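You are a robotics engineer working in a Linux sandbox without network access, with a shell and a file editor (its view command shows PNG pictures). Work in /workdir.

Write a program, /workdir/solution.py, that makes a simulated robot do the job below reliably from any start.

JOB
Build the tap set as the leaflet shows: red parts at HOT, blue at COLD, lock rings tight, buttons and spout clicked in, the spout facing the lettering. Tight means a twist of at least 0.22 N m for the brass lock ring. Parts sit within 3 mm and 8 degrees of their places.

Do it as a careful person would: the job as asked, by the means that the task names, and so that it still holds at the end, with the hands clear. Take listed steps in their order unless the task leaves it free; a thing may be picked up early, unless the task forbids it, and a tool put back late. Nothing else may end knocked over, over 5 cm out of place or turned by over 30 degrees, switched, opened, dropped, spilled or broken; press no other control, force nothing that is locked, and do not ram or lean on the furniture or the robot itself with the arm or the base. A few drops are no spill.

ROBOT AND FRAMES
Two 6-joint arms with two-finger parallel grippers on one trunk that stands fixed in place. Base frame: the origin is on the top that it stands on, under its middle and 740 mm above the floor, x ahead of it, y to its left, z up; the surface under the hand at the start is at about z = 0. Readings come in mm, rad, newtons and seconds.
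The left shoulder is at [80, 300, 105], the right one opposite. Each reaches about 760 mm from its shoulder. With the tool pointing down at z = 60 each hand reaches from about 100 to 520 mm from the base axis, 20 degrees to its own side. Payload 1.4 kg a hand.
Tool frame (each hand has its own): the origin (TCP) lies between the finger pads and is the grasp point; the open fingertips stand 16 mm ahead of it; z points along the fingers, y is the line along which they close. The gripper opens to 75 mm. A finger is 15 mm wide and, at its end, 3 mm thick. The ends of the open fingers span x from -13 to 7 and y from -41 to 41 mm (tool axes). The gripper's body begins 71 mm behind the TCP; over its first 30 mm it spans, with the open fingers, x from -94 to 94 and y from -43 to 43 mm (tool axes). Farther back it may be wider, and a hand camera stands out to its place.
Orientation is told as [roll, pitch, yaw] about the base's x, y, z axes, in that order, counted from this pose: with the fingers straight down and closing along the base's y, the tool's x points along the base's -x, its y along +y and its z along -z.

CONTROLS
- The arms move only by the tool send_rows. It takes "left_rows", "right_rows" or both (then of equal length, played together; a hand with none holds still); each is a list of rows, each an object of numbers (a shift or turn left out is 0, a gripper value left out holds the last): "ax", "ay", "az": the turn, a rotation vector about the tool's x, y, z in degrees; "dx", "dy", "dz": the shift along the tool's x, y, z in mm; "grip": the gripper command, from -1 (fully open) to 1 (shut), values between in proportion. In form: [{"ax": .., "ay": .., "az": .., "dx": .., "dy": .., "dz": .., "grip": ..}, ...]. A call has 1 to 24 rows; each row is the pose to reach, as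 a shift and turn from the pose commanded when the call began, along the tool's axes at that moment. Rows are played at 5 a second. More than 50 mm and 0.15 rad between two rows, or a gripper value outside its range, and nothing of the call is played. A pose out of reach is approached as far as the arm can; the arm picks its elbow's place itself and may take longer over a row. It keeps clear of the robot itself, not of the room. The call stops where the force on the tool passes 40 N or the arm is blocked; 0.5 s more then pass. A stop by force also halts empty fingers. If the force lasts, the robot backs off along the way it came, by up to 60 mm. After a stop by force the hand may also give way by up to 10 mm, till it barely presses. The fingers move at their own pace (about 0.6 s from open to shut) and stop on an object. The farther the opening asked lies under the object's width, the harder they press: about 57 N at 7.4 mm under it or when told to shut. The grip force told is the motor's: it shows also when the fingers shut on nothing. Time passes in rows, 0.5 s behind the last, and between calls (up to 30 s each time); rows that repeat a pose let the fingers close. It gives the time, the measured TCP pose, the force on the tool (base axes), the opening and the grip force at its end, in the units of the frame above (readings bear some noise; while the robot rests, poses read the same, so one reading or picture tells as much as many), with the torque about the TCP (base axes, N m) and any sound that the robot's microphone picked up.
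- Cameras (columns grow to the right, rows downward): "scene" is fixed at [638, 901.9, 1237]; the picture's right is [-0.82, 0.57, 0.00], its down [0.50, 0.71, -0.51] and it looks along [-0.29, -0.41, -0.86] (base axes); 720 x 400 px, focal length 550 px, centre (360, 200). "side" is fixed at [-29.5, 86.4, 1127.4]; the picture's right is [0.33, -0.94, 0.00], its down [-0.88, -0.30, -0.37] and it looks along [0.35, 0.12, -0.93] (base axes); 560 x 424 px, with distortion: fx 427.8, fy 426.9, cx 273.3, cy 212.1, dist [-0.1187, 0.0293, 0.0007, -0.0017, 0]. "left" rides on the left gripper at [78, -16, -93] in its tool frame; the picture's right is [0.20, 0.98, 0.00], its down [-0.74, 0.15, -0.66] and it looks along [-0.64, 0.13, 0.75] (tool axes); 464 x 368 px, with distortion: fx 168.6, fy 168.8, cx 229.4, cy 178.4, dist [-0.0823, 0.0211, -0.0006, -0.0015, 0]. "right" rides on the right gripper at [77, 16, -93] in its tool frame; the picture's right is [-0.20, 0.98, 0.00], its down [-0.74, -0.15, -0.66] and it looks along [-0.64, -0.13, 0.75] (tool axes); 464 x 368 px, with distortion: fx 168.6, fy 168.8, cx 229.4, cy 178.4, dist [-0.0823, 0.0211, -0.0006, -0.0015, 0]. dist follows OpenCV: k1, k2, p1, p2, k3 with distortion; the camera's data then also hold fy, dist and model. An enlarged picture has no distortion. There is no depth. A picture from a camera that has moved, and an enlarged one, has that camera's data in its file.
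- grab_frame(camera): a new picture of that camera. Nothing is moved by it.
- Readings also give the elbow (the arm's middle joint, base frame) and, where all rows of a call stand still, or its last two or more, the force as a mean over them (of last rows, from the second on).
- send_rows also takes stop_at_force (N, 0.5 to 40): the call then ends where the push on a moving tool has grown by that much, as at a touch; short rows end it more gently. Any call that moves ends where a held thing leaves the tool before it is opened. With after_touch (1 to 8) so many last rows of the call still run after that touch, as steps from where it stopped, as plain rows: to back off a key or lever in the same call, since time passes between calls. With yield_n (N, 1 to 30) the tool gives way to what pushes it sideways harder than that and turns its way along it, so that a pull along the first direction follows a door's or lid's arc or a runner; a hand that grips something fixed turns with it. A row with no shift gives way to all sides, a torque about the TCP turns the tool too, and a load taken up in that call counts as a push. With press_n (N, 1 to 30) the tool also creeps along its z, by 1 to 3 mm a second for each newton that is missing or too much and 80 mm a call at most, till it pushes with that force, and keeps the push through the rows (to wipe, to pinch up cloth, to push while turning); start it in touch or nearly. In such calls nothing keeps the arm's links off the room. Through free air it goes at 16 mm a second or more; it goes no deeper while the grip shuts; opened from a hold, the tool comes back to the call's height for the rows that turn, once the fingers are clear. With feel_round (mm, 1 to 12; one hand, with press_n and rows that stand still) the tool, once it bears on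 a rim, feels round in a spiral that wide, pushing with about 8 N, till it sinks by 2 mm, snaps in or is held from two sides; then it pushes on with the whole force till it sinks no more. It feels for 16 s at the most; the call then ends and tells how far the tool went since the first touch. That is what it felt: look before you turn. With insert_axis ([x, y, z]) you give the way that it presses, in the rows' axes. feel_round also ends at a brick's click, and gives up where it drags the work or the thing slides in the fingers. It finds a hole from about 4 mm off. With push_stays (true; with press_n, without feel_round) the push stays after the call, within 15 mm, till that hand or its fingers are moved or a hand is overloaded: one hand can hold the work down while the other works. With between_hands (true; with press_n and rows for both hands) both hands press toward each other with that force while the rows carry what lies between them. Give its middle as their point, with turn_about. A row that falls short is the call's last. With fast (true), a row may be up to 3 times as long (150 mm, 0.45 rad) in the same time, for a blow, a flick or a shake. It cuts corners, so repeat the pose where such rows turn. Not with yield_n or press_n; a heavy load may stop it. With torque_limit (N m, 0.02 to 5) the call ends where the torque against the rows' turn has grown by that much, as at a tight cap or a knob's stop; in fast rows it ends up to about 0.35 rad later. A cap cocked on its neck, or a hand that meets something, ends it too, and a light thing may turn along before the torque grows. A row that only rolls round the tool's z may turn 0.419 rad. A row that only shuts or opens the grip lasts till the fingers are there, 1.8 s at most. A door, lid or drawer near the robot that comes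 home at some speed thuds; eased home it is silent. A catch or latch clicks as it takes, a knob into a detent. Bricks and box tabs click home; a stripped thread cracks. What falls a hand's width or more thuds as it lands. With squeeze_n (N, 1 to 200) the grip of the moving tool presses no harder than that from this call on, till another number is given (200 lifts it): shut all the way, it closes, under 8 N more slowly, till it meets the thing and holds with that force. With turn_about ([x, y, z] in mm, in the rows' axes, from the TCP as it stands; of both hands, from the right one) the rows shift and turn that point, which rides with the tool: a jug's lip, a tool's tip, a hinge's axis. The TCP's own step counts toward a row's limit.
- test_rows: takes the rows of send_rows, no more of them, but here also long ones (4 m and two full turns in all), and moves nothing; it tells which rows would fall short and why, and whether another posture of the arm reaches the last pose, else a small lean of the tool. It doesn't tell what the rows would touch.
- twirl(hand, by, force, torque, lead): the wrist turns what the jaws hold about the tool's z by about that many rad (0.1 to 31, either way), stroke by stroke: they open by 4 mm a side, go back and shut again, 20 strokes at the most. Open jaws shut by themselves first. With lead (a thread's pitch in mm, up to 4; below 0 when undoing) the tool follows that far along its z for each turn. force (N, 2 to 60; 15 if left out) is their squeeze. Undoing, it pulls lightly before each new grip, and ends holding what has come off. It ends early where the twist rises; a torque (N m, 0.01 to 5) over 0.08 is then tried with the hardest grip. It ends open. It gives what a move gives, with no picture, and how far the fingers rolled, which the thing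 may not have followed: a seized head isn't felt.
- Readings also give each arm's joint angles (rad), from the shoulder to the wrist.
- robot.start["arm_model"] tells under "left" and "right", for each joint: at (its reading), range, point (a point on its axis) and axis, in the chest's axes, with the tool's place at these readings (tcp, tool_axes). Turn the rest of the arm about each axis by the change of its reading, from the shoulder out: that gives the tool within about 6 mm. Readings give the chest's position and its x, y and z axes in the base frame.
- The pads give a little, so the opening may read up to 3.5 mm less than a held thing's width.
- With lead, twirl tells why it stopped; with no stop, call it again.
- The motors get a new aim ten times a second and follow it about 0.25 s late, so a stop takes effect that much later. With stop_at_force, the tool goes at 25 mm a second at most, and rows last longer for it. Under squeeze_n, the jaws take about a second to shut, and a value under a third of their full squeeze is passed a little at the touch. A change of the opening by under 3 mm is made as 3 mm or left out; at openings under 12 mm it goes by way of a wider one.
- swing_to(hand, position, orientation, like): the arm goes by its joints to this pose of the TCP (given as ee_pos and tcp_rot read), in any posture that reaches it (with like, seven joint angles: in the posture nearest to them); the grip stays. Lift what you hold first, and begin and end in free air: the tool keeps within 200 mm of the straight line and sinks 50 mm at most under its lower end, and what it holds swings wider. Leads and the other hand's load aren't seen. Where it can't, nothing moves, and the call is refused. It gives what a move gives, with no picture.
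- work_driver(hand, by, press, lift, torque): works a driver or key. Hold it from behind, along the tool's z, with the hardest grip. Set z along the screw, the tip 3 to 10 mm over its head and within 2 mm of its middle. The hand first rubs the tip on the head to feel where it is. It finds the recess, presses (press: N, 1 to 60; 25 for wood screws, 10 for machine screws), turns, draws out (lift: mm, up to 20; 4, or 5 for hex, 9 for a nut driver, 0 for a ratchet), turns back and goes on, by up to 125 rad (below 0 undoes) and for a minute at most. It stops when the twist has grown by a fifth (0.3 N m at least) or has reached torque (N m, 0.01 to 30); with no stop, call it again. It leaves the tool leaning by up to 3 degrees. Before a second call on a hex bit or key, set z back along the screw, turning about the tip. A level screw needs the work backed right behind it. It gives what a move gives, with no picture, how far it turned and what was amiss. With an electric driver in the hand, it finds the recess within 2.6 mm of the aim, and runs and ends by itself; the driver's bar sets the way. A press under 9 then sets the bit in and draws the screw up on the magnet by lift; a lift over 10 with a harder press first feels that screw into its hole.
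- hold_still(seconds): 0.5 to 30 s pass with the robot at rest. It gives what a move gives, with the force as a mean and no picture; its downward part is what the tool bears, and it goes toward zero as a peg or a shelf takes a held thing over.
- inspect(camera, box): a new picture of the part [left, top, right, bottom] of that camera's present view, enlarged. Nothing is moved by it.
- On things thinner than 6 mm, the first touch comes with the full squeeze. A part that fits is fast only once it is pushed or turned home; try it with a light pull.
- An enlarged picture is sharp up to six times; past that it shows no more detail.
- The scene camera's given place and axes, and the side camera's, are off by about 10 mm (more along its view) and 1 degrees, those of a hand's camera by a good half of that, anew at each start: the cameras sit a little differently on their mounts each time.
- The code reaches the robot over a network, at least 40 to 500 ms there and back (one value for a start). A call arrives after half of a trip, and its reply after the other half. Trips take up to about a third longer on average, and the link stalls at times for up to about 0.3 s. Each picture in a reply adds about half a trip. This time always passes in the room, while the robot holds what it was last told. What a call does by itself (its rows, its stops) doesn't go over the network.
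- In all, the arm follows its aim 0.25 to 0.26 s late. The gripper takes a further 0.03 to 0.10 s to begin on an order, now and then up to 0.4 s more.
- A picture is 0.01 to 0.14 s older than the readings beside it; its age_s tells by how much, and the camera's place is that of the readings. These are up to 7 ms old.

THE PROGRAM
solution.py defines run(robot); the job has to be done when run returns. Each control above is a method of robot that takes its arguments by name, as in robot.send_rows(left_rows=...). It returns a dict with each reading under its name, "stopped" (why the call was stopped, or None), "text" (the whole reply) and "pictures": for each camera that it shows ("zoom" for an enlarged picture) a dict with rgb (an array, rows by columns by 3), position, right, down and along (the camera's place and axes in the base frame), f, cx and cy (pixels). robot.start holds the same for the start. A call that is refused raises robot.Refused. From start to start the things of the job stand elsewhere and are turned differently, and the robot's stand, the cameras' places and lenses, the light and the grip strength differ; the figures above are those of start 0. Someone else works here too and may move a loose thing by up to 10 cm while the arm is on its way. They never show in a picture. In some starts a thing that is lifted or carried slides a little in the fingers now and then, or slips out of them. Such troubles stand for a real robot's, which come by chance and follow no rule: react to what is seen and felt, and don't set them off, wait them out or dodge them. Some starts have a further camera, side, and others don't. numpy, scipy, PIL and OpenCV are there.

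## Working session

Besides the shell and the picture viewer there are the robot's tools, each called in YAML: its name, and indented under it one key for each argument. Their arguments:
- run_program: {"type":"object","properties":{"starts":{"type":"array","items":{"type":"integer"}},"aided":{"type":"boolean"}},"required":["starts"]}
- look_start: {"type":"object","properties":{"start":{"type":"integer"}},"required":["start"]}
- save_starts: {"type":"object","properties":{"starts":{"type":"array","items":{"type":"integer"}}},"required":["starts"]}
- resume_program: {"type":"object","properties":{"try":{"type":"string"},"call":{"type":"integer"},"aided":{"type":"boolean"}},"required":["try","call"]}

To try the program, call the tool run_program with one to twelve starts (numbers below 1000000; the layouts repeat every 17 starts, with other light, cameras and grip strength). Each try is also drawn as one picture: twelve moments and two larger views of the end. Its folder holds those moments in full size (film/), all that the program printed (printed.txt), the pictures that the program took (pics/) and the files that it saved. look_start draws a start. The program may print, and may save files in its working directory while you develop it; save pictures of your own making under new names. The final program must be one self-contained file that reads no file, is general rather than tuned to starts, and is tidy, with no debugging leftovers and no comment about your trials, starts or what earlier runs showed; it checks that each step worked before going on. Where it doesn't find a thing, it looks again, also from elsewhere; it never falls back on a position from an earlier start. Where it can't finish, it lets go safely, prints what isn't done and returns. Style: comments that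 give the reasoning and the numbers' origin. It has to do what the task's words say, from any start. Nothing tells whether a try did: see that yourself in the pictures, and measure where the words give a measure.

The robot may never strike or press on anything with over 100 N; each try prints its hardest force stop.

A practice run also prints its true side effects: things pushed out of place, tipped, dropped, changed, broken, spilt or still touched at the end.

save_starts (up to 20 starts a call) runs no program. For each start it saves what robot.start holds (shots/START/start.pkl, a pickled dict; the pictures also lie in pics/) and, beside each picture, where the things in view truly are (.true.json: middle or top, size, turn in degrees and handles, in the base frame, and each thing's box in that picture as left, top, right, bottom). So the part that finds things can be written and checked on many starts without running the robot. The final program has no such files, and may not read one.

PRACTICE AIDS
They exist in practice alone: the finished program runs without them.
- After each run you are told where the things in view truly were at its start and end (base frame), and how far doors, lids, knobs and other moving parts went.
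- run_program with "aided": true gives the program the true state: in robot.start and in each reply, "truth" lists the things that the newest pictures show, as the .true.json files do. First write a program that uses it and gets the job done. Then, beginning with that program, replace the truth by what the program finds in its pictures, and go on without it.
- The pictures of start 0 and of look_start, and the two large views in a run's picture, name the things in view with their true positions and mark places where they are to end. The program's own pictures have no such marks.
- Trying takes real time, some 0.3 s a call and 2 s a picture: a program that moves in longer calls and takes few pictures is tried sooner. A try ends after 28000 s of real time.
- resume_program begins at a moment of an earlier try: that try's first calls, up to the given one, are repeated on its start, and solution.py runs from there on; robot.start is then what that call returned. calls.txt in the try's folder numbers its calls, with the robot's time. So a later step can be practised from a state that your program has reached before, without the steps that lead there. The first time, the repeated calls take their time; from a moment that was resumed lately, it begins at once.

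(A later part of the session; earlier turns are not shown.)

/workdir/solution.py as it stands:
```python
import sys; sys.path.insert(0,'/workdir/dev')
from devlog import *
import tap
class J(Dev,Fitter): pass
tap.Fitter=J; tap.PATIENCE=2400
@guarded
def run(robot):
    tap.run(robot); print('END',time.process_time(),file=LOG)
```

```bash
cd /workdir; ls; ls dev; wc -l src/*.py; cat dev/final.py; cat dev/header.txt; cat dev/lg.sh
```

```text
__pycache__
dev
pics
runs
shots
solution.py
src
start0
tru.py
view
__pycache__
aided.py
build.py
bundle.py
cal1.pkl
cal1.py
cal2.py
cal3.py
cmp.py
dead.py
devlog.py
dims.json
dims.json.new
draw.py
ed.py
exp.py
fake.py
feas.py
final.py
final_046.py
full.py
geo.py
geo2.py
geo3.py
header.txt
kin.py
ld.py
lg.sh
lib0.py
lm.pkl
lm.py
lm2.py
man.py
mont.py
parts0.py
probe2.py
probe3.py
rnd.py
s1.py
s2.py
s3.py
s4.py
s5.py
selfc.py
selfc2.py
selfc3.py
selfc4.py
selfc5.py
selfc6.py
selfc7.py
src_046
src_052
stats.py
stuck.py
t1.pkl
t1.py
t2.pkl
t2.py
t3.pkl
t3.py
t4.py
t5.py
t6.py
t7.py
t8.py
t9.py
tap.py
tumble.py
v1.py
v2.py
   501 src/a_core.py
    99 src/b_shapes.py
   172 src/b_things.py
   184 src/c_fit.py
    51 src/d_colour.py
   133 src/e_room.py
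    75 src/f_calib.py
   121 src/f_search.py
   286 src/g_bench.py
   284 src/h_find.py
   199 src/i_work.py
   327 src/j_fit.py
  2432 total
import glob,re,ast,sys
src='\n\n'.join(open(f).read() for f in sorted(glob.glob('/workdir/src/*.py')))
lines=[l for l in src.split('\n') if not re.match(r'\s*self\.(log|note)\(',l)]
s='\n'.join(lines)
s=s.replace("    def note(self, *values): pass\n\n    def log(self, *values): pass\n\n\n","\n")
s=s.replace("        except Trouble as trouble:\n            return False","        except Trouble:\n            return False")
s=open('/workdir/dev/header.txt').read()+s
s=re.sub(r'\n{4,}','\n\n\n',s)
ast.parse(s)
assert 'self.log' not in s and 'self.note' not in s
open('/workdir/solution.py','w').write(s.rstrip('\n')+'\n')
print(len(s.split('\n')),'lines; longest',max(map(len,s.split('\n'))))
"""Builds the tap set: valves, lock rings, bell covers, handles, buttons, collar and spout, in the leaflet's order.

The arms are soft and their readings are some millimetres and degrees off, so all fine moves are aimed by the
hands' cameras. Each thing has a model whose edges are fitted to enlarged pictures; the models' sizes were
measured in such pictures. The program
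  1. calibrates each camera on its own fingertips, and both arms on the deck,
  2. reads the HOT side from the lettering and searches the table for the parts,
  3. takes each part, measures how it sits in the fingers, lowers it onto its seat, screws or presses it home,
     and checks its place with the hand open.
The arm nearer to the deck fits all parts. The other one passes it those that lie too far away.
After a mishap the hand is emptied, the part is looked for anew and the step is tried again.

Lengths are in mm, angles in degrees, forces in N and torques in N m.
"""
#!/bin/bash
# lg.sh run [starts]: short account of each try
r=$1; shift
for d in $(ls -d /workdir/runs/${r}_start* | sort -t t -k3 -n); do s=${d##*start}; [ -n "$1" ] && [[ ! " $* " =~ " $s " ]] && continue
echo "== $s"; grep -E "TROUBLE|NO LOOK|>> |Error|END|turn spout|MOVED (valve block|tap set)" $d/log.txt | grep -v -E "torque grew|'heard': 'snap'" | cut -c1-220 | head -${N:-14}; done
```

```bash
cd /workdir; N=8 dev/lg.sh 054
```

```text
== 57
1095 >> send_rows {'stopped': 'stopped in row 7 (right hand): the held thing left the tool; the commanded pose is now the measured one'}
1096 TROUBLE the right arm stopped: stopped in row 7 (right hand): the held thing left the tool; the commanded pose is now the measured one
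1454 turn spout -100.11 -94.92 -47.11 [-0.52  0.97 -0.15 -0.3  -0.04 -0.  ] [ -6.68  -0.55 107.27]
1487 turn spout -47.29 -50.41 0.00 [ 1.43  0.37  0.88 -0.43 -0.69 -0.  ] [-0.39  0.   77.97]
END 180.180845752
== 58
 694 TROUBLE the bell cover is not where it was
1216 turn spout -120.81 -122.61 -46.02 [ 0.81 -0.74  2.62 -0.02 -2.22 -0.  ] [ -4.2   -3.9  111.91]
1243 turn spout -45.86 -49.48 0.00 [ 1.08  0.53 -0.26 -0.26 -0.66 -0.  ] [-0.39  0.   77.97]
END 185.334660332
== 59
   1 >> send_rows {'head pan, tilt': [-0.485, 1.005]}
   3 >> send_rows {'head pan, tilt': [-0.485, 1.005]}
   6 >> send_rows {'head pan, tilt': [-0.485, 1.005]}
   8 >> send_rows {'head pan, tilt': [-0.485, 1.005]}
  11 >> send_rows {'head pan, tilt': [-0.485, 1.005]}
  12 >> send_rows {'head pan, tilt': [-0.485, 1.005]}
  14 >> send_rows {'head pan, tilt': [-0.485, 1.005]}
  15 >> send_rows {'head pan, tilt': [-0.485, 1.005]}
== 61
1271 turn spout 109.36 108.96 0.00 [ 0.61 -0.43 -3.78  1.22 -0.68  0.01] [-0.39  0.   77.97]
1297 turn spout 0.44 0.23 0.00 [ 1.65  0.43  0.98  0.02 -1.23  0.  ] [-0.39  0.   77.97]
END 183.018020444
== 63
1205 turn spout 60.21 59.66 0.00 [ 1.18 -0.16 -1.88  0.03 -0.34  0.  ] [-0.39  0.   77.97]
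END 173.809985137
== 64
1653 turn spout -100.71 -100.28 -35.54 [ 0.65 -0.18  1.58 -1.69 -1.1  -0.02] [-15.53  -4.16 121.93]
1692 turn spout -35.70 -36.61 0.00 [ 1.28  0.2   2.14 -0.42 -0.95 -0.  ] [-0.39  0.   77.97]
END 191.644083721
== 65
1709 TROUBLE the spout does not go onto its seat
1892 turn spout -30.24 -30.50 0.00 [ 1.39 -0.07 -0.11 -0.19 -1.02 -0.  ] [-0.39  0.   77.97]
END 214.484743399
== 67
 878 >> send_rows {'stopped': 'stopped in row 7 (right hand): the held thing left the tool; the commanded pose is now the measured one'}
 879 TROUBLE the right arm stopped: stopped in row 7 (right hand): the held thing left the tool; the commanded pose is now the measured one
1038 TROUBLE the fingers met something on their way
1542 turn spout -70.28 -70.60 0.00 [ 1.23 -0.07  1.61 -2.48 -0.62 -0.01] [-0.39  0.   77.97]
1568 turn spout -0.37 -0.03 0.00 [ 1.44  0.54  1.78  0.26 -1.03  0.  ] [-0.39  0.   77.97]
END 220.950643977
== 77
1231 turn spout 0.22 -0.43 0.00 [ 1.29  0.36  1.45  0.66 -0.82  0.  ] [-0.39  0.   77.97]
END 156.886745042
== 85
1198 turn spout 101.04 101.83 41.60 [-0.42 -0.2  -2.76  1.48 -0.53  0.01] [ 1.57 -0.   66.9 ]
1225 turn spout 41.92 38.01 0.00 [ 1.21 -0.71 -0.09 -0.15 -0.63 -0.  ] [-0.39  0.   77.97]
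END 184.503819193
```

```bash
cd /workdir; cat src/a_core.py
```

```text
import collections
import contextlib
import functools
import itertools

import cv2
import numpy as np
from scipy.optimize import least_squares
from scipy.spatial.transform import Rotation

# ----------------------------------------------------------------------------------------------
# Poses: 4 x 4 matrices, in mm. Most helpers also take stacks of them.
# ----------------------------------------------------------------------------------------------

DOWN = np.diag([-1.0, 1.0, -1.0, 1.0])      # the tool at roll = pitch = yaw = 0


def shift(x=0.0, y=0.0, z=0.0):
    x, y, z = np.broadcast_arrays(x, y, z)
    T = np.tile(np.eye(4), x.shape + (1, 1))
    T[..., 0, 3], T[..., 1, 3], T[..., 2, 3] = x, y, z
    return T


def turn(axis, degrees):
    a = np.radians(degrees)
    i, j = {'x': (1, 2), 'y': (2, 0), 'z': (0, 1)}[axis]
    T = np.tile(np.eye(4), np.shape(a) + (1, 1))
    T[..., i, i] = T[..., j, j] = np.cos(a)
    T[..., j, i], T[..., i, j] = np.sin(a), -np.sin(a)
    return T


def step(v):
    """The pose for a shift v[:3] in mm and a rotation vector v[3:] in degrees."""
    v = np.asarray(v, float)
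    T = shift(v[..., 0], v[..., 1], v[..., 2])
    T[..., :3, :3] = Rotation.from_rotvec(v[..., 3:].reshape(-1, 3), degrees=True).as_matrix().reshape(v.shape[:-1] + (3, 3))
    return T


def gap(A, B):
    """The step that leads from A to B, along A's axes."""
    D = inv(A) @ B
    return np.concatenate([D[..., :3, 3], Rotation.from_matrix(D[..., :3, :3]).as_rotvec(degrees=True)], axis=-1)


def lever(B):
    """The matrix that turns a small step of a pose A into the step of the pose A @ B."""
    return np.array([gap(B, step(v) @ B) for v in 0.01 * np.eye(6)]).T / 0.01


def carry(T, points):
    return np.asarray(points, float) @ np.swapaxes(T[..., :3, :3], -1, -2) + (
        T[..., None, :3, 3] if T.ndim > 2 else T[:3, 3])


def lowest(T, points):
    """The height of the lowest of these points in each pose."""
    return np.min(T[..., 2, :3] @ points.T, axis=-1) + T[..., 2, 3]


def unit(v):
    return v / (norm(v, axis=-1, keepdims=True) + 1e-12)


def heading(v):
    return np.degrees(np.arctan2(v[..., 1], v[..., 0]))


def wrap(degrees, period=360.0):
    return (degrees + period / 2) % period - period / 2


def angle(a, b):
    return np.degrees(np.arccos(np.clip(np.sum(unit(a) * unit(b), axis=-1), -1, 1)))


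def off_line(points, a, b):
    """How far points are from the line between a and b."""
    shares = np.sum((points - a) * (b - a), axis=-1, keepdims=True) / np.sum((b - a) ** 2, axis=-1, keepdims=True)
    return norm(points - a - np.clip(shares, 0, 1) * (b - a), axis=-1)


def line(A, B, stride=25.0, twist=6.0):
    """Poses on the straight way from A (left out) to B, at most stride mm or twist degrees apart."""
    d = gap(A, B)
    n = int(max(1, np.ceil(norm(d[:3]) / stride), np.ceil(norm(d[3:]) / twist)))
    return np.array([A @ step(d * k / n) for k in range(1, n + 1)])


def tool_at(point, facing, lean=0.0):
    """The tool with its fingers leaning from straight down toward the heading 'facing'."""
    point = np.asarray(point, float)
    return shift(*np.moveaxis(point, -1, 0)) @ turn('z', facing) @ turn('y', -np.asarray(lean)) @ DOWN


inv = np.linalg.inv
norm = np.linalg.norm
UP = np.array([0.0, 0.0, 1.0])


class Trouble(Exception):
    """A step did not work; the text says what was seen or felt."""


class Stopped(Trouble):
    """The robot ended a move early."""


MISHAPS = Trouble, ValueError, IndexError      # the latter come up where a picture or a plan offers nothing to choose from


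# ----------------------------------------------------------------------------------------------
# Pictures
# ----------------------------------------------------------------------------------------------

def camera_pose(picture):
    T = shift(*picture['position'])
    T[:3, :3] = Rotation.from_matrix(np.c_[picture['right'], picture['down'], picture['along']]).as_matrix()
    return T


class View:
    """A picture. That of a hand's camera keeps the arm's reading, so its place follows the calibration."""

    def __init__(self, picture, arm=None):
        self.rgb = picture['rgb']
        self.size = np.array(self.rgb.shape[1::-1])
        self.focal = np.array([picture['f'], picture.get('fy', picture['f'])])
        self.centre = np.array([picture['cx'], picture['cy']])
        self.dist = np.array(picture.get('dist', np.zeros(5)), float)
        self.arm, self.pose = arm, camera_pose(picture)
        if arm:
            self.read = self.pose @ inv(arm.told_mount)
            self.opening = arm.opening
            self.update()

    def update(self):
        self.hand = self.arm.true_pose(self.read)
        self.pose = self.hand @ self.arm.mount

    @property
    def eye(self):
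        return self.pose[:3, 3]

    def project(self, points):
        """Pixels of points in the base frame; far outside the picture for those out of view."""
        X = (points - self.eye) @ self.pose[:3, :3]
        xy = X[..., :2] / np.maximum(X[..., 2:], 1e-3)
        r2 = np.sum(xy * xy, axis=-1, keepdims=True)
        xy = np.where(r2 < 6.0, xy, 50.0)       # the lens formula folds back beyond the field of view
        if self.dist.any():
            k1, k2, p1, p2, k3 = self.dist
            r2, x, y = np.minimum(r2, 6.0), xy[..., :1], xy[..., 1:]
            xy = xy * (1 + r2 * (k1 + r2 * (k2 + r2 * k3))) + np.concatenate(
                [2 * p1 * x * y + p2 * (r2 + 2 * x * x), p1 * (r2 + 2 * y * y) + 2 * p2 * x * y], axis=-1)
        return xy * self.focal + self.centre

    def inside(self, pixels, border=3):
        return np.all((pixels >= border) & (pixels <= self.size - 1 - border), axis=-1)

    def rays(self, pixels):
        pixels = np.asarray(pixels, float)
        xy = ((pixels - self.centre) / self.focal).reshape(-1, 1, 2)
        if self.dist.any():
            xy = cv2.undistortPointsIter(xy, np.eye(3), self.dist, None, None, (cv2.TERM_CRITERIA_COUNT, 20, 0))
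        d = np.c_[xy.reshape(-1, 2), np.ones(len(xy))] @ self.pose[:3, :3].T
        return unit(d).reshape(pixels.shape[:-1] + (3,))

    def on_ray(self, rays, z):
        return self.eye + rays * ((z - self.eye[2]) / np.minimum(rays[..., 2], -1e-3))[..., None]

    def at_height(self, pixels, z):
        return self.on_ray(self.rays(pixels), z)

    def own(self):
        """The hand's own parts in this view, as (shape, pose)."""
        return hand_parts(self.hand, self.opening)

    def scale(self, point):
        """Pixels a millimetre at this point."""
        return self.focal[0] / max((point - self.eye) @ self.pose[:3, 2], 10.0)


# ----------------------------------------------------------------------------------------------
# The arms
# ----------------------------------------------------------------------------------------------

# Measured on the arms: how far each joint trails its aim (degrees, at a reach of 200 mm), and its stiffness (N m a degree).
FRICTION = np.array([0.2, 0.33, 0.25, 0.28, 0.25, 0.25])
STIFFNESS = np.radians([80, 80, 80, 10, 10, 10])
# Fitted, within 5 mm, to where test_rows says that the left hand would meet the robot's body: balls (x, y, z, radius)
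# for the gripper and for a finger, which stay 40 mm from the upper arm's axis, from a rod along the foot's plate
# and, less exactly, from one along the camera pole, which stands between the arms and leans back.
GRIPPER_BALLS = np.array([(91, -23, -129, 19), (73, -17, -111, 25), (-76, 0, -96, 55), (-7, 36, -83, 19), (-13, -13, -82, 36)])
FINGER_BALLS = np.array([(1, 1, 3, 15), (0, 10, -38, 19), (-1, 19, -66, 18), (-52, -5, -61, 41)])
PLATE_ROD = np.array([(0, -67, 37), (0, 67, 37)])
POLE_ROD = np.array([(10, 0, 25), (-200, 0, 560)])


def as_rows(start, poses):
    """The rows that lead from the start through these poses. A turn that grows past half a circle is counted on."""
    rows = [np.zeros(6)]
    for row in gap(start, np.asarray(poses)):
        other_way = row - np.r_[0, 0, 0, 360 * unit(row[3:])]
        rows.append(min(row, other_way, key=lambda option: norm(option - rows[-1])))
    return [dict(zip(('dx', 'dy', 'dz', 'ax', 'ay', 'az'), map(float, row))) for row in rows[1:]]


class Link:
    """The robot, with the newest of all its readings and all sounds that it has heard."""

    def __init__(self, robot):
        self.robot, self.readings, self.sounds = robot, dict(robot.start), ''

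    def call(self, control, **arguments):
        try:
            reply = getattr(self.robot, control)(**arguments)
        except self.robot.Refused as refusal:
            raise Trouble('%s is refused: %s' % (control, refusal))
        self.readings.update(reply)
        self.sounds += ' %s' % reply['heard'] if reply.get('heard') else ''
        return reply

    @property
    def clicked(self):
        """Whether a catch has snapped in and has not popped out since."""
        return self.sounds.rfind('snap') > self.sounds.rfind('pop')


class Arm:
    """Kinematics, calibration and moves of one arm. Poses are true ones unless they are called 'read'.

    Joint angles, in degrees, are: heading, shoulder, elbow, wrist pitch, wrist swing, wrist roll.
    """

    def __init__(self, link, name):
        self.link, self.name = link, name
        start = link.robot.start
        model = start['arm_model'][name]
        used = [i for i, (low, high) in enumerate(model['range']) if high > low]
        points = np.array(model['point'])[used] + start['chest position']
        axes = unit(np.array(model['axis'])[used])
        tool = shift(*(np.array(model['tcp']) + start['chest position']))
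        tool[:3, :3] = Rotation.from_matrix(np.array(model['tool_axes']).T).as_matrix()
        # The last two axes meet in the wrist's centre, so the joints can be solved in closed form.
        wrist = points[4] + axes[4] * ((points[5] - points[4]) @ axes[4])
        self.base = np.r_[points[0][:2], points[1][2]]
        self.shoulder = norm(points[1] - self.base)
        self.links = [norm(points[2] - points[1]), norm(points[3] - points[2]), norm(wrist - points[3])]
        self.wrist = carry(inv(tool), wrist)
        at = self.joints(tool)
        sense = np.sign(np.sum(self.chain(at)[2] * axes, axis=1))
        room = np.degrees(np.array(model['range'])[used] - np.array(model['at'])[used, None])
        self.limits = np.sort(at[:, None] + sense[:, None] * room, axis=1)
        self.side = np.sign(self.base[1])
        self.first, self.command, self.sag = self.read, self.read, np.zeros(6)
        self.load = self.held = None      # the thing in the fingers, and its pose in the tool's frame
        self.neighbour = self.skeleton(self.read) * [1, -1, 1]      # the other arm's, as it waits
        self.told_mount = inv(self.read) @ camera_pose(start['pictures'][name])
        self.set_errors(np.zeros(21))

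    # -- kinematics

    def chain(self, q):
        """The tool's pose, and a point on each joint's axis and that axis."""
        q = np.moveaxis(np.asarray(q, float), -1, 0)
        frames = [shift(*self.base) @ turn('z', q[0])]
        frames.append(frames[-1] @ shift(x=self.shoulder) @ turn('y', q[1]))
        frames.append(frames[-1] @ shift(z=self.links[0]) @ turn('y', q[2]))
        frames.append(frames[-1] @ shift(z=self.links[1]) @ turn('y', q[3]))
        frames.append(frames[-1] @ shift(z=self.links[2]) @ turn('x', q[4]))
        frames.append(frames[-1] @ turn('z', q[5]))
        points = np.stack([f[..., :3, 3] for f in frames], axis=-2)
        axes = np.stack([f[..., :3, k] for f, k in zip(frames, (2, 1, 1, 1, 0, 2))], axis=-2)
        return frames[-1] @ shift(*-self.wrist), points, axes

    def joints(self, T):
        """The joint angles for a pose, elbow up; beyond the arm's length, those of the arm stretched toward it."""
        centre = T[..., :3, :3] @ self.wrist + T[..., :3, 3] - self.base
        first = heading(centre)
        R = turn('z', -first) @ T
        pitch = np.arctan2(R[..., 0, 2], R[..., 2, 2]) % (2 * np.pi)
        swing = -np.arcsin(np.clip(R[..., 1, 2], -1, 1))
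        roll = np.arctan2(R[..., 1, 0], R[..., 1, 1])
        upper, fore, hand = self.links
        out = norm(centre[..., :2], axis=-1) - self.shoulder - hand * np.sin(pitch)
        high = centre[..., 2] - hand * np.cos(pitch)
        elbow = np.arccos(np.clip((out ** 2 + high ** 2 - upper ** 2 - fore ** 2) / (2 * upper * fore), -1, 1))
        shoulder = np.arctan2(out, high) - np.arctan2(fore * np.sin(elbow), upper + fore * np.cos(elbow))
        rest = np.degrees([shoulder, elbow, pitch - shoulder - elbow, swing, roll])
        return np.stack([first, *rest], axis=-1)

    def skeleton(self, T):
        """The foot's lower end, the shoulder, the elbow, the wrist's two joints and the TCP."""
        points = self.chain(self.joints(T))[1]
        points[..., 0, 2], points[..., 5, :] = 0, T[..., :3, 3]
        return points

    def room(self, T, opening=40.0):
        """Degrees that the motor nearest to its end has left in this true pose. An elbow bent by under 24
        degrees counts as at its end, since the arm then swings instead of coming to rest. Also counted, in
        like measure, is the room before the robot refuses to come nearer to itself."""
        q = self.motors(T)
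        ends = np.minimum(q - self.limits[:, 0], self.limits[:, 1] - q).min(axis=-1)
        return np.min([ends, 0.7 * (q[..., 2] - 24), 0.6 * (self.spare(q, opening) + 2), 0.25 * (self.apart(T) - 85)], axis=0)

    def spare(self, q, opening):
        """How much nearer the robot would let the hand come to its body."""
        tool, joints, _ = self.chain(q)
        finger = FINGER_BALLS + [0, opening / 2, 0, 0]
        balls = np.vstack([GRIPPER_BALLS * [1, self.side, 1, 1], finger, finger * [1, -1, 1, 1]])
        upper_arms = [(joints[..., 1:2, :], joints[..., 2:3, :]), self.neighbour[1:3]]
        rods = upper_arms + [PLATE_ROD + self.base * [1, 1, 0], PLATE_ROD + self.neighbour[0], POLE_ROD]
        points = carry(tool, balls[:, :3])
        return np.min([off_line(points, *rod) - balls[:, 3] for rod in rods], axis=(0, -1)) - 40

    def apart(self, T):
        """How far the hand stays from the axes of the other arm's forearm and hand. As test_rows tells, the robot
        wants 90 to 130 mm."""
        points = carry(T, [(-60, 0, -90), (78, 0, -93), (0, 0, -40), self.wrist])
        return np.min([off_line(points, a, b) + [0, 0, 20, -25] for a, b in zip(self.neighbour[2:-1], self.neighbour[3:])], axis=(0, -1))

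    def friction(self, q):
        """The shoulder's friction grows with the weight's lever; that of the other joints hardly changes."""
        reach = norm(self.chain(q)[0][:2, 3] - self.base[:2])
        return FRICTION * [1, max(reach / 200, 1), 1, 1, 1, 1]

    # -- calibration

    def set_errors(self, errors):
        """Six of the camera's mount, the six motors' zeros, the give of four joints, five of the arm's foot."""
        self.errors = errors
        self.mount = self.told_mount @ step(errors[:6])
        self.foot = shift(*self.base[:2]) @ step(np.r_[errors[16:], 0]) @ shift(*-self.base[:2])

    def joint_errors(self, q):
        # A joint gives in proportion to the weight's lever about it. The masses (kg) of upper arm,
        # forearm, wrist and gripper are rough: their scale goes into the fitted give (degrees a N m).
        tool, points, axes = self.chain(q)
        masses = ((1.2, (points[..., 1, :] + points[..., 2, :]) / 2, 2), (1.0, (points[..., 2, :] + points[..., 3, :]) / 2, 3),
                  (0.4, points[..., 4, :], 4), (0.9, points[..., 5, :] + 70 * tool[..., :3, 2], 6))
        torque = np.zeros(np.shape(q))
        for kg, centre, carried_by in masses:
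            lever = np.cross(centre[..., None, :] - points, -UP)
            torque += kg * 9.81e-3 * np.sum(lever * axes, axis=-1) * (np.arange(6) < carried_by)
        return self.errors[6:12] + np.r_[0, self.errors[12:16], 0] * torque

    def true_pose(self, read):
        q = self.joints(read)
        return self.foot @ self.chain(q + self.joint_errors(q))[0]

    def motors(self, true):
        """The angles that the motors read in this true pose."""
        q = self.joints(inv(self.foot) @ true)
        return q - self.joint_errors(q - self.joint_errors(q))

    # -- readings

    @property
    def read(self):
        readings = self.link.readings
        T = shift(*readings[self.name + '_ee_pos'])
        T[:3, :3] = Rotation.from_euler('xyz', readings[self.name + '_tcp_rot']).as_matrix()
        return T @ DOWN

    @property
    def pose(self):
        return self.true_pose(self.read)

    @property
    def opening(self):
        return self.link.readings[self.name + '_opening']

    def lens(self, pose=None):
        """A view for working out pixels only: that of the camera with the hand in this pose."""
        view = View(self.link.robot.start['pictures'][self.name])
        view.pose = (self.pose if pose is None else pose) @ self.mount
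        return view

    def look(self):
        return View(self.link.call('grab_frame', camera=self.name)['pictures'][self.name], self)

    def zoom(self, box):
        reply = self.link.call('inspect', camera=self.name, box=[int(round(v)) for v in np.clip(box, 0, np.tile(self.lens().size, 2))])
        return View(reply['pictures']['zoom'], self)

    # -- moves

    def play(self, goals, rest=0, **options):
        """Command these read poses, in as many rows as they need, and rest some rows at the last."""
        reads = [self.command]
        for T in goals:
            reads.extend(line(reads[-1], T, 45.0, 8.2))      # a row may be 50 mm and 8.6 degrees long
        reads += reads[-1:] * rest
        part, later = reads[1:25], reads[25:]
        reply = self.link.call('send_rows', **{self.name + '_rows': as_rows(self.command, part)}, **options)
        self.command = part[-1]
        if reply['stopped']:
            self.anchor()
            raise Stopped('the %s arm stopped: %s' % (self.name, reply['stopped']))
        if any('out of reach' in key for key in reply):      # by a little, or only on the way, this does no harm
            self.anchor()
            if norm(gap(self.read, part[-1])[:3]) > (60 if later else 12):
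                raise Stopped('the %s arm cannot get there' % self.name)
        if later:
            self.play(later, **options)

    def allows(self, poses):
        """Whether the robot would let the hand go through these true poses: it knows its own body best."""
        reads = self.chain(self.motors(np.asarray(poses)))[0][::-((len(poses) - 1) // 24 + 1)][::-1]
        with contextlib.suppress(Trouble):
            return 'fall short' not in self.link.call('test_rows', **{self.name + '_rows': as_rows(self.command, reads)})['text']
        return False

    def inward(self, pose):
        """The pose 3 mm nearer to the nearest part of the robot's body. That is the one to ask the robot about,
        since it does not tell of the last 3 mm that it leaves out."""
        ways = (np.array([self.base, self.neighbour[0], POLE_ROD[0]]) - pose[:3, 3]) * [1, 1, 0]
        return shift(*3 * unit(min(ways, key=norm))) @ pose

    def aim(self, angles, **options):
        limited = np.clip(angles, *(self.limits + [0.5, -0.5]).T)
        self.play(self.chain(limited)[0], **options)

    def follow(self, poses, rest=2):
        """Go through true poses, then let the soft joints come to rest for some rows."""
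        self.aim(self.motors(np.asarray(poses)) + self.sag, rest=rest)

    def settle(self, goal, within=0.8, tries=3):
        """Come to rest close to a true pose, in free air. A sway that dies away leaves each joint in
        the middle of its friction; what is left then is the arm's sag, which later aims allow for."""
        q = self.motors(goal)
        sways = np.multiply.outer([1, -0.85, 0.7, -0.55, 0.4, -0.25, 0, 0], 2.2 * self.friction(q))
        for _ in range(tries):
            self.aim(q + self.sag + sways)
            self.sag = np.clip(self.sag + 0.6 * (q - self.joints(self.read)), -1.5, 1.5)
            if norm(gap(self.pose, goal)[:3]) < within:
                break

    def glide(self, poses, push=0.0, point=None, **options):
        """Follow true poses closely: each joint is aimed ahead by its friction. With a push (N, straight
        down through the point) each is also aimed as far beyond as that force will bend it back."""
        q = self.motors(np.asarray(poses))
        ahead = self.friction(q[-1]) * np.tanh(np.diff(q, axis=0, prepend=[self.joints(self.read)]) / 0.15)
        tool, points, axes = self.chain(q[-1])
        at = tool[:3, 3] if point is None else carry(inv(self.foot), point)
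        bend = np.sum(np.cross(at - points, -UP) * axes, axis=-1) / 1000 / STIFFNESS
        aims = q + self.sag + ahead + np.multiply.outer(np.broadcast_to(push, len(q)), bend)
        return self.aim([*aims, aims[-1]], **options)

    def reach(self, goal, within=0.9):
        """Go straight to a true pose near things, where there is no room to sway."""
        self.glide(line(self.pose, goal, 8.0, 4.0))
        for _ in range(4):
            if not within < norm(gap(self.pose, goal)[:3]) < 10:      # farther off, something is in the way
                break
            self.sag = np.clip(self.sag + 0.3 * (self.motors(goal) - self.joints(self.read)), -1.5, 1.5)
            self.glide([goal])

    def anchor(self):
        """Make the commanded pose known again after a stop, by commanding the pose that is read."""
        readings, read = self.link.readings, self.read
        with contextlib.suppress(Trouble):
            self.link.call('swing_to', hand=self.name, position=readings[self.name + '_ee_pos'],
                           orientation=readings[self.name + '_tcp_rot'], like=readings[self.name + '_joint angles'])
        self.command = read

    def joint_way(self, A, B, stride=35.0):
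        """Poses from A to B with all joints turning evenly, which stays within their ranges."""
        a, b = self.joints(A), self.joints(B)
        coarse = self.chain(np.linspace(a, b, 6))[0]
        length = sum(max(norm(d[:3]) / stride, norm(d[3:]) / 7.0) for d in map(gap, coarse[:-1], coarse[1:]))
        return self.chain(np.linspace(a, b, int(length) + 2)[1:])[0]

    def set_grip(self, opening, **options):
        row = {'grip': float(np.clip(1 - 2 * opening / 75.0, -1, 1))}
        return self.link.call('send_rows', **{self.name + '_rows': [row, row]}, **options)

    def around(self, facing, reach, z, lean, roll=0.0):
        """A pose given from this arm's base; headings count toward the arm's own side."""
        a = np.radians(facing * self.side)
        point = np.stack([self.base[0] + reach * np.cos(a), self.base[1] + reach * np.sin(a), z + 0 * a], axis=-1)
        return tool_at(point, facing * self.side, lean) @ turn('z', roll)

    def bones(self, poses):
        """Points on the axes of the upper arm's far half, of the forearm and of the wrist's motor, which stands
        out by some 100 mm, with the hand in these poses."""
        _, points, axes = self.chain(self.joints(poses))
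        shares = np.array([0.5, 0.75, 1, 1.2, 1.4, 1.6, 1.8, 2])
        links = np.maximum(1 - np.abs(shares[:, None] - np.arange(3)), 0) @ points[..., 1:4, :]
        return np.concatenate([links, points[..., 4:5, :] - axes[..., 4:5, :] * [[33], [66]]], axis=-2)

    def limbs(self, pose):
        """The upper arm and the forearm with the hand in this pose, as (shape, pose)."""
        _, points, axes = self.chain(self.joints(pose))
        ways = unit(points[2:4] - points[1:3])
        frames = shift(*points[1:3].T)
        frames[:, :3, :3] = np.stack([np.cross(axes[1:3], ways), axes[1:3], ways], axis=-1)
        return [(LIMB, frame) for frame in frames]
```

```bash
cd /workdir; cat src/b_shapes.py src/b_things.py
```

```text
# ----------------------------------------------------------------------------------------------
# Shapes
# ----------------------------------------------------------------------------------------------

TABLE, CREAM, WOOD, BRASS, GOLD, CHROME, RED, BLUE, DARK = range(9)


class Shape:
    """A surface of quadrilaterals, made of skins. A skin is a stack of rings of corners, each ring
    counterclockwise seen from the next, with the material of each band between two rings."""

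    def __init__(self, *skins):
        self.skins = skins
        quads, materials, ends, sides = [], [], [], []
        for rings, paint in skins:
            after = np.roll(rings, -1, axis=1)
            index = sum(map(len, quads)) + np.arange(rings[1:, :, 0].size).reshape(len(rings) - 1, -1)
            quads.append(np.stack([rings[:-1], after[:-1], after[1:], rings[1:]], axis=2).reshape(-1, 4, 3))
            materials.append(np.repeat(np.broadcast_to(paint, len(index)), index.shape[1]))
            ends += [np.stack(pair, axis=2).reshape(-1, 2, 3) for pair in ((rings[1:-1], after[1:-1]), (rings[:-1], rings[1:]))]
            sides += [np.stack(pair, axis=2).reshape(-1, 2) for pair in ((index[:-1], index[1:]), (np.roll(index, 1, axis=1), index))]
        self.quads, self.materials, self.ends, self.sides = map(np.concatenate, (quads, materials, ends, sides))
        across = np.cross(self.quads[:, 2] - self.quads[:, 0], self.quads[:, 3] - self.quads[:, 1])
        self.areas, self.normals, self.middles = norm(across, axis=1) / 2, unit(across), self.quads.mean(axis=1)
        one, other = self.sides.T
        self.sharp = (angle(self.normals[one], self.normals[other]) > 28) | (self.materials[one] != self.materials[other])
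        self.sharp &= (self.materials[one] != DARK) | (self.materials[other] != DARK)      # these creases do not show
        corners = self.quads.reshape(-1, 3)
        self.low, self.high = corners.min(axis=0), corners.max(axis=0)
        self.middle, self.radius = (self.low + self.high) / 2, norm(self.high - self.low) / 2

    def __add__(self, other):
        return Shape(*self.skins, *other.skins)

    def moved(self, T):
        order = 1 if np.linalg.det(T) > 0 else -1
        return Shape(*((carry(T, rings[:, ::order]), paint) for rings, paint in self.skins))

    def facing(self, eye):
        return np.sum((eye - self.middles) * self.normals, axis=1) > 0

    def hides(self, eye, points):
        """Which points lie behind the surface, seen from the eye."""
        hidden = np.zeros(len(points), bool)
        rays = points - eye
        rays = rays - 0.6 * unit(rays)      # a point must not be hidden by the face that it lies on
        near = norm(np.cross(unit(rays), self.middle - eye), axis=1) < self.radius
        quads = self.quads[self.facing(eye)] - eye
        if near.any() and len(quads):
            # A ray meets a face where it is a sum of the rays to its corners with no negative share.
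            walls = np.cross(np.roll(quads, -1, axis=1), quads)
            within = np.all(walls.astype(np.float32) @ rays[near].T.astype(np.float32) >= 0, axis=1)
            normals = self.normals[self.facing(eye)]
            behind = normals @ rays[near].T < np.sum(normals * quads.mean(axis=1), axis=1)[:, None]
            hidden[near] = np.any(within & behind, axis=0)
        return hidden

    def edges(self, eye, spacing):
        """Marks on the outline and the creases in sight: the number of the edge and the place along it."""
        front = self.facing(eye)[self.sides]
        chosen = np.flatnonzero((front[:, 0] != front[:, 1]) | (front[:, 0] & self.sharp))
        a, b = np.moveaxis(self.ends[chosen], 1, 0)
        lengths = norm(np.cross(b - a, unit(a - eye)), axis=1)
        total = np.cumsum(lengths)
        places = np.arange(spacing / 2, total[-1], spacing)
        k = np.searchsorted(total, places)
        numbers, along = chosen[k], 1 - (total[k] - places) / lengths[k]
        seen = ~self.hides(eye, self.marks(numbers, along)[0])
        return numbers[seen], along[seen]

    def marks(self, numbers, along):
        a, b = np.moveaxis(self.ends[numbers], 1, 0)
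        return a + (b - a) * along[:, None], unit(b - a)

    def scatter(self, count):
        """Points spread evenly over the surface, with the number of the face that each lies on."""
        total = np.cumsum(self.areas)
        faces = np.searchsorted(total, (np.arange(count) + 0.5) * total[-1] / count)
        u, v = (np.arange(count)[:, None] * [0.7549, 0.5698] % 1).T[..., None]      # an even 2-D sequence
        a, b, c, d = np.moveaxis(self.quads[faces], 1, 0)
        return (a + (b - a) * u) * (1 - v) + (d + (c - d) * u) * v, faces


def lathe(outline, paint, corners=40):
    """A turned body, from its (radius, height) outline drawn upward on the outside."""
    a = np.arange(corners) * 2 * np.pi / corners
    r, z = np.array(outline, float).T[..., None]
    return Shape((np.stack([r * np.cos(a), r * np.sin(a), z + 0 * a], axis=-1), paint))


def prism(sections, paint):
    """A body with flat sides, from its (x from, x to, y from, y to, z) sections, closed at both ends."""
    rings = [[(x0, y0, z), (x1, y0, z), (x1, y1, z), (x0, y1, z)] for x0, x1, y0, y1, z in sections]
    caps = [np.tile(np.mean(ring, axis=0), (4, 1)) for ring in (rings[0], rings[-1])]
    return Shape((np.array([caps[0], *rings, caps[1]], float), paint))


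def block(x0, x1, y0, y1, z0, z1, paint):
    return prism([(x0, x1, y0, y1, z0), (x0, x1, y0, y1, z1)], paint)
# The finger's sections from its root to its tip, for the finger on the +y side with its pad at y = 0.
FINGER = [(-92, 9, 3.2, 29, -66), (-92, 8.2, 2.8, 25, -58), (-62, 7.8, 2.5, 22.6, -55), (-25.8, 7.4, -0.4, 6.3, -15.2),
          (-7.1, 7.7, -0.4, 1.75, 9.7), (-4, 5.5, -0.4, 1.7, 11.7)]
TIP = 14.0      # the fingers touch a table this far ahead of the TCP, a little beyond what is seen of them
HULL = [*FINGER[:2], *FINGER[3:5], (*FINGER[4][:4], TIP)]      # a finger as it meets things: the notch in its back gives no room
MIRROR = np.diag([1.0, -1.0, 1.0, 1.0])
BODY = block(-92, 12, -43, 43, -130, -68, DARK)
CAMERA = block(64, 100, -32, 32, -120, -82, DARK)
WRIST = block(-90, 2, -45, 45, -215, -130, DARK)
LIMB = lathe([(0, -50), (55, -50), (55, 300), (0, 300)], DARK, 12)


@functools.lru_cache(64)
def fingers(opening, sections=len(FINGER)):
    finger = prism(FINGER[-sections:], DARK).moved(shift(y=opening / 2))
    return finger + finger.moved(MIRROR)


def hand_parts(hand, opening):
    return [(fingers(round(opening, 1)), hand), (BODY, hand)]


# The deck's frame: the origin on its top at the middle seat, x away from the lettering, y toward HOT.
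DECK_HEIGHT, SEAT_HEIGHT, SEAT_PITCH = 56.3, 13.0, 100.0
SEAT = lathe([(9.5, 0), (13.55, 0), (13.55, SEAT_HEIGHT), (9.5, SEAT_HEIGHT), (9.5, 0)], BRASS)
DECK = (block(-58.1, 49.5, -159.8, 159.8, -17.4, 0, CREAM) + block(-58.1, 49.5, -159.8, -142, -DECK_HEIGHT, -17.4, CREAM)
        + block(-58.1, 49.5, 142, 159.8, -DECK_HEIGHT, -17.4, CREAM)
        + SEAT.moved(shift(y=-SEAT_PITCH)) + SEAT + SEAT.moved(shift(y=SEAT_PITCH)))


def valve_shape(colour):
    body = [(0, 0), (8.1, 0), (8.9, 0.8), (8.9, 7.9), (8.9, 22), (12.5, 22), (12.5, 25), (7, 25), (7, 31.9), (5, 34), (5, 44), (0, 44)]
    return (lathe(body, [colour] * 3 + [BRASS] * 4 + [colour] * 2 + [BRASS] * 2, 32)
            + prism([(-3.5, 3.5, -3.5, 3.5, 44), (-3.5, 3.5, -3.5, 3.5, 63.8), (-2.6, 2.6, -2.6, 2.6, 66.3)], BRASS)
            + lathe([(2.6, 66.3), (2.6, 75.2), (1.8, 76), (0, 76)], BRASS, 16))


def handle_shape():
    hub = [(5.3, 0), (10.2, 0), (10.2, 6.5), (14.8, 7.1), (16.9, 12.9), (16.7, 16.9), (14.6, 21.5), (9.3, 22.5), (5.4, 22.5)]
    hole = [[(-k, -k, z), (k, -k, z), (k, k, z), (-k, k, z)] for k, z in ((5.5, 22.5), (3.7, 22.5), (3.7, 1.2), (4.7, 0), (5.5, 0))]
    # The flat top mirrors other things than the shoulder round it, so it counts as another metal, with an edge.
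    shape = lathe(hub, [GOLD] * 7 + [BRASS], 32) + Shape((np.array(hole, float), [BRASS] + [GOLD] * 3))
    arm = lathe([(3.9, 13), (5.6, 23.6), (5.2, 25.4), (4, 27), (2.2, 28), (0, 28.3)], CHROME, 16).moved(shift(z=14.2) @ turn('y', 90))
    return sum((arm.moved(turn('z', a)) for a in (0, 90, 180, 270)), shape)


SPOUT_RISE, SPOUT_BEND, SPOUT_ARC = 81.7, 39.5, 148.3


def along_spout(degrees):
    """The frame on the spout's tube this far round its bend, with z along the tube."""
    return shift(x=-SPOUT_BEND, z=SPOUT_RISE) @ turn('y', -np.asarray(degrees, float)) @ shift(x=SPOUT_BEND)


def spout_shape():
    spigot = [(0, 0), (7.7, 0)] + [(8.9, z) for z in (1.2, 6.2, 7.8, 13.2, 14.8, 21)]      # with two rubber rings
    foot = lathe(spigot + [(16.3, 21), (16.3, 23), (10.5, 27), (10.5, SPOUT_RISE)], [BRASS] * 3 + [DARK, BRASS] * 2 + [CHROME] * 4, 24)
    bend = Shape((carry(along_spout(np.linspace(0, SPOUT_ARC, 15)), carry(turn('z', np.arange(24) * 15), [(10.5, 0, 0)])[:, 0]), CHROME))
    return foot + bend + lathe([(10.5, 0), (12, 0), (12, 14.3), (0, 14.3)], GOLD, 24).moved(along_spout(SPOUT_ARC))


def across(z, turns=36):
    """Pinches across a part's axis at this height: frames whose y is the line along which fingers close."""
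    return shift(z=z) @ turn('z', np.arange(turns) * 360 / turns)


# The tool's poses in the part's frame before and after the fingers shut, their openings then, and a cost.
Grips = collections.namedtuple('Grips', 'before after openings widths costs')


class Kind:
    """A kind of thing. Its frame has the origin in the middle of its underside, and z up as it is fitted.

    period: the turn about z after which it looks the same, 0 for a round one.
    pinches: where it can be taken, as (frames, width, cost).
    least_bite: how far past a pinch the fingertips have to reach.
    rests: the ways in which it lies still on a table, as (tilt about x, turn about its own z); the usual one first.
    over, home: its height above the deck while it is aimed, and once it is fitted.
    proud: how far above home it may stand when it has entered its seat but is not yet pushed in.
    """

    def __init__(self, name, shape, period, pinches=(), rests=((0, 0),), over=0.0, home=0.0, proud=2.5, least_bite=2):
        self.name, self.shape, self.period, self.pinches = name, shape, period, pinches
        self.over, self.home, self.proud, self.least_bite = over, home, proud, least_bite
        self.rests = [self.grounded(turn('x', x) @ turn('z', z) @ shift(*-shape.middle)) for x, z in rests]
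        self.turns = turn('z', np.arange(0, 360, period if 0 < period < 360 else 10))

    def grounded(self, pose):
        """This pose, raised or lowered till the thing touches the table."""
        return shift(z=-lowest(pose, self.shape.quads[:, 0])) @ pose

    def seen_resting(self, pose, eye, level):
        """This pose, moved along the line of sight, which a picture tells least, till it rests at this level."""
        way = carry(pose, self.shape.middle) - eye
        return shift(*way * (level + self.grounded(pose)[2, 3] - pose[2, 3]) / way[2]) @ pose

    def falls(self):
        """For each whole degree of tilt at which the part may be let go on the table, the tilt at which it comes
        to rest: it rolls the way in which its weight sinks. The opening fingers may nudge it by 8 degrees."""
        tilts, corners = np.arange(181), self.shape.quads[:, 0] - cloud(self.shape, 1.2).mean(axis=0)
        heights, ends = -lowest(turn('x', tilts) @ turn('z', 45), corners), np.minimum(tilts + 8, 180)
        for _ in tilts:
            around = np.clip(ends + [[-1], [0], [1]], 0, 180)
            ends = around[heights[around].argmin(axis=0), tilts]
        return ends

    def grips(self):
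        """All grips that take the part at a pinch and touch it nowhere else. The tips reach 2 to 11 mm past the
        pinch and may be 4 mm off its middle, to get at a part that is hemmed in; a deep bite in the middle is
        safest. As last resorts, the fingers open less, or one finger of the wide open hand draws a squat, round
        part to the other."""
        pitch, bite, aside = np.array(list(itertools.product(np.arange(-180, 180, 7.5), np.linspace(self.least_bite, 11, 4), (-4, 0, 4)))).T
        points, found = cloud(self.shape, self.shape.radius / 12), []
        heights, backs, outsides = np.array([(z, x, y) for x, _, _, y, z in HULL]).T
        for frames, width, cost in self.pinches:
            far = (75 - width) / 2 - 6
            styles = [(opening_for(width), 0, 0)]      # the opening, how far the part is drawn, and a cost
            styles += [(round(width + 9), 0, 25)] * (self.period == 0) + [(75, -far, 60), (75, far, 60)] * (self.period == 0 and far > 8)
            for frame in frames:
                tools = frame @ turn('y', -pitch) @ DOWN @ shift(x=aside, z=bite - TIP)
                x, y, z = np.moveaxis(carry(inv(tools), points), -1, 0)
                beside = (np.abs(y) > width / 2 + 1) & (np.abs(y) < opening_for(width) / 2 + np.interp(z, heights, outsides) + 2)
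                fouled = beside & (z < TIP + 1) & (x < 10) & (x > np.interp(z, heights, backs) - 2) | (z < heights[0] + 6)
                free = ~fouled.any(axis=1)
                for opening, drawn, risk in styles:
                    found.append(np.broadcast_arrays(opening, width, drawn, (cost + risk + 2.5 * (11 - bite) + 7 * np.abs(aside))[free]) + (tools[free],))
        openings, widths, drawn, costs, tools = map(np.concatenate, zip(*found))
        return Grips(tools @ shift(y=drawn), tools, openings, widths, costs)


ANY_WAY_UP = (0, 0), (90, 0), (180, 0)


def opening_for(width):
    return np.minimum(np.round(width + 16), 75)


# The valve's top pin ends 68 mm above the deck, so parts that go over it are aimed from a little higher.
RED_VALVE, BLUE_VALVE = VALVES = tuple(Kind(name + ' valve', valve_shape(colour), 90, [(across(56, 4), 7, 0), (across(61, 4), 7, 20)], ((0, 0), (80.3, 0), (101.2, 0)), over=24, home=-8.3)
                         for name, colour in (('red', RED), ('blue', BLUE)))
RING = Kind('lock ring', lathe([(16, 0), (17.8, 0), (18, 15), (17, 16), (7.6, 16), (7.6, 13), (14, 13), (14, 0), (16, 0)], BRASS), 0,
            [(across(9), 36, 0)], ANY_WAY_UP, over=76, home=9.2)
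BELL = Kind('bell cover', lathe([(23, 0), (27, 0), (27, 2.9), (22.4, 5.9), (22.5, 22), (20.8, 27.5), (18.7, 32.3), (16.4, 35), (13.4, 36.7),
                                 (5.5, 38), (5.5, 35.5), (12, 34.5), (15, 32.8), (17, 30.5), (19.5, 24), (20, 0), (23, 0)], CHROME), 0, [(across(19), 45, 0), (across(1.5, 12), 54, 40)], ((0, 0), (103, 0), (180, 0)), over=76)
HANDLE = Kind('cross handle', handle_shape(), 90, [(across(15.5, 4), 56.6, 0), (turn('z', 45) @ across(15.5, 4), 33.4, 20)], ((0, 0), (45, 45), (180, 0)), over=76, home=38, least_bite=5)
RED_BUTTON, BLUE_BUTTON = BUTTONS = tuple(Kind(name + ' button', lathe([(0, 10), (2.7, 10), (2.7, 1), (3.7, 0), (8.5, 0), (8.5, 11), (7.2, 12.5), (0, 12.5)], colour, 32), 0,
                                [(across(8, 72), 17, 0)], ANY_WAY_UP, over=76, home=60, proud=4.5) for name, colour in (('red', RED), ('blue', BLUE)))
COLLAR = Kind('collar', lathe([(20, 0), (27, 0), (27, 8.9), (18.9, 14), (14.05, 14), (14.05, 0), (20, 0)], GOLD), 0, [(across(6.5), 54, 0)], ANY_WAY_UP, over=36)
SPOUT = Kind('spout', spout_shape(), 360,
             [(across(z, 24), 21, 0) for z in (55, 75)] + [(along_spout(a) @ across(0, 24), 21, a / 4) for a in range(15, 140, 20)],
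             rests=((93, 0), (-93, 0)), over=26, home=-8, proud=14)
# Before it is pushed home, the spout stands a little higher and leans to its nozzle as far as the seat lets it.
LOOSE_SPOUT = shift(z=SPOUT.home + 12) @ turn('y', -3.6) @ shift(z=-11)
BLOCK = Kind('block', block(-35, 35, -100, 100, 0, 26, WOOD), 180)
HOLE_FLOOR = 5.0      # mm over the table, in the block's holes
LEAFLET = Kind('leaflet', prism([(-210, 210, -96.5, 96, 0), (-210, 210, 90, 96.5, 265)], CREAM), 360)


class Thing:
    def __init__(self, kind, pose, fallen=False):
        self.kind, self.shape, self.pose, self.fallen, self.fitted = kind, kind.shape, pose, fallen, False

    @property
    def level(self):
        """The height of what it rests on."""
        return self.pose[2, 3] - self.kind.grounded(self.pose)[2, 3]

    @property
    def middle(self):
        return carry(self.pose, self.shape.middle)
```

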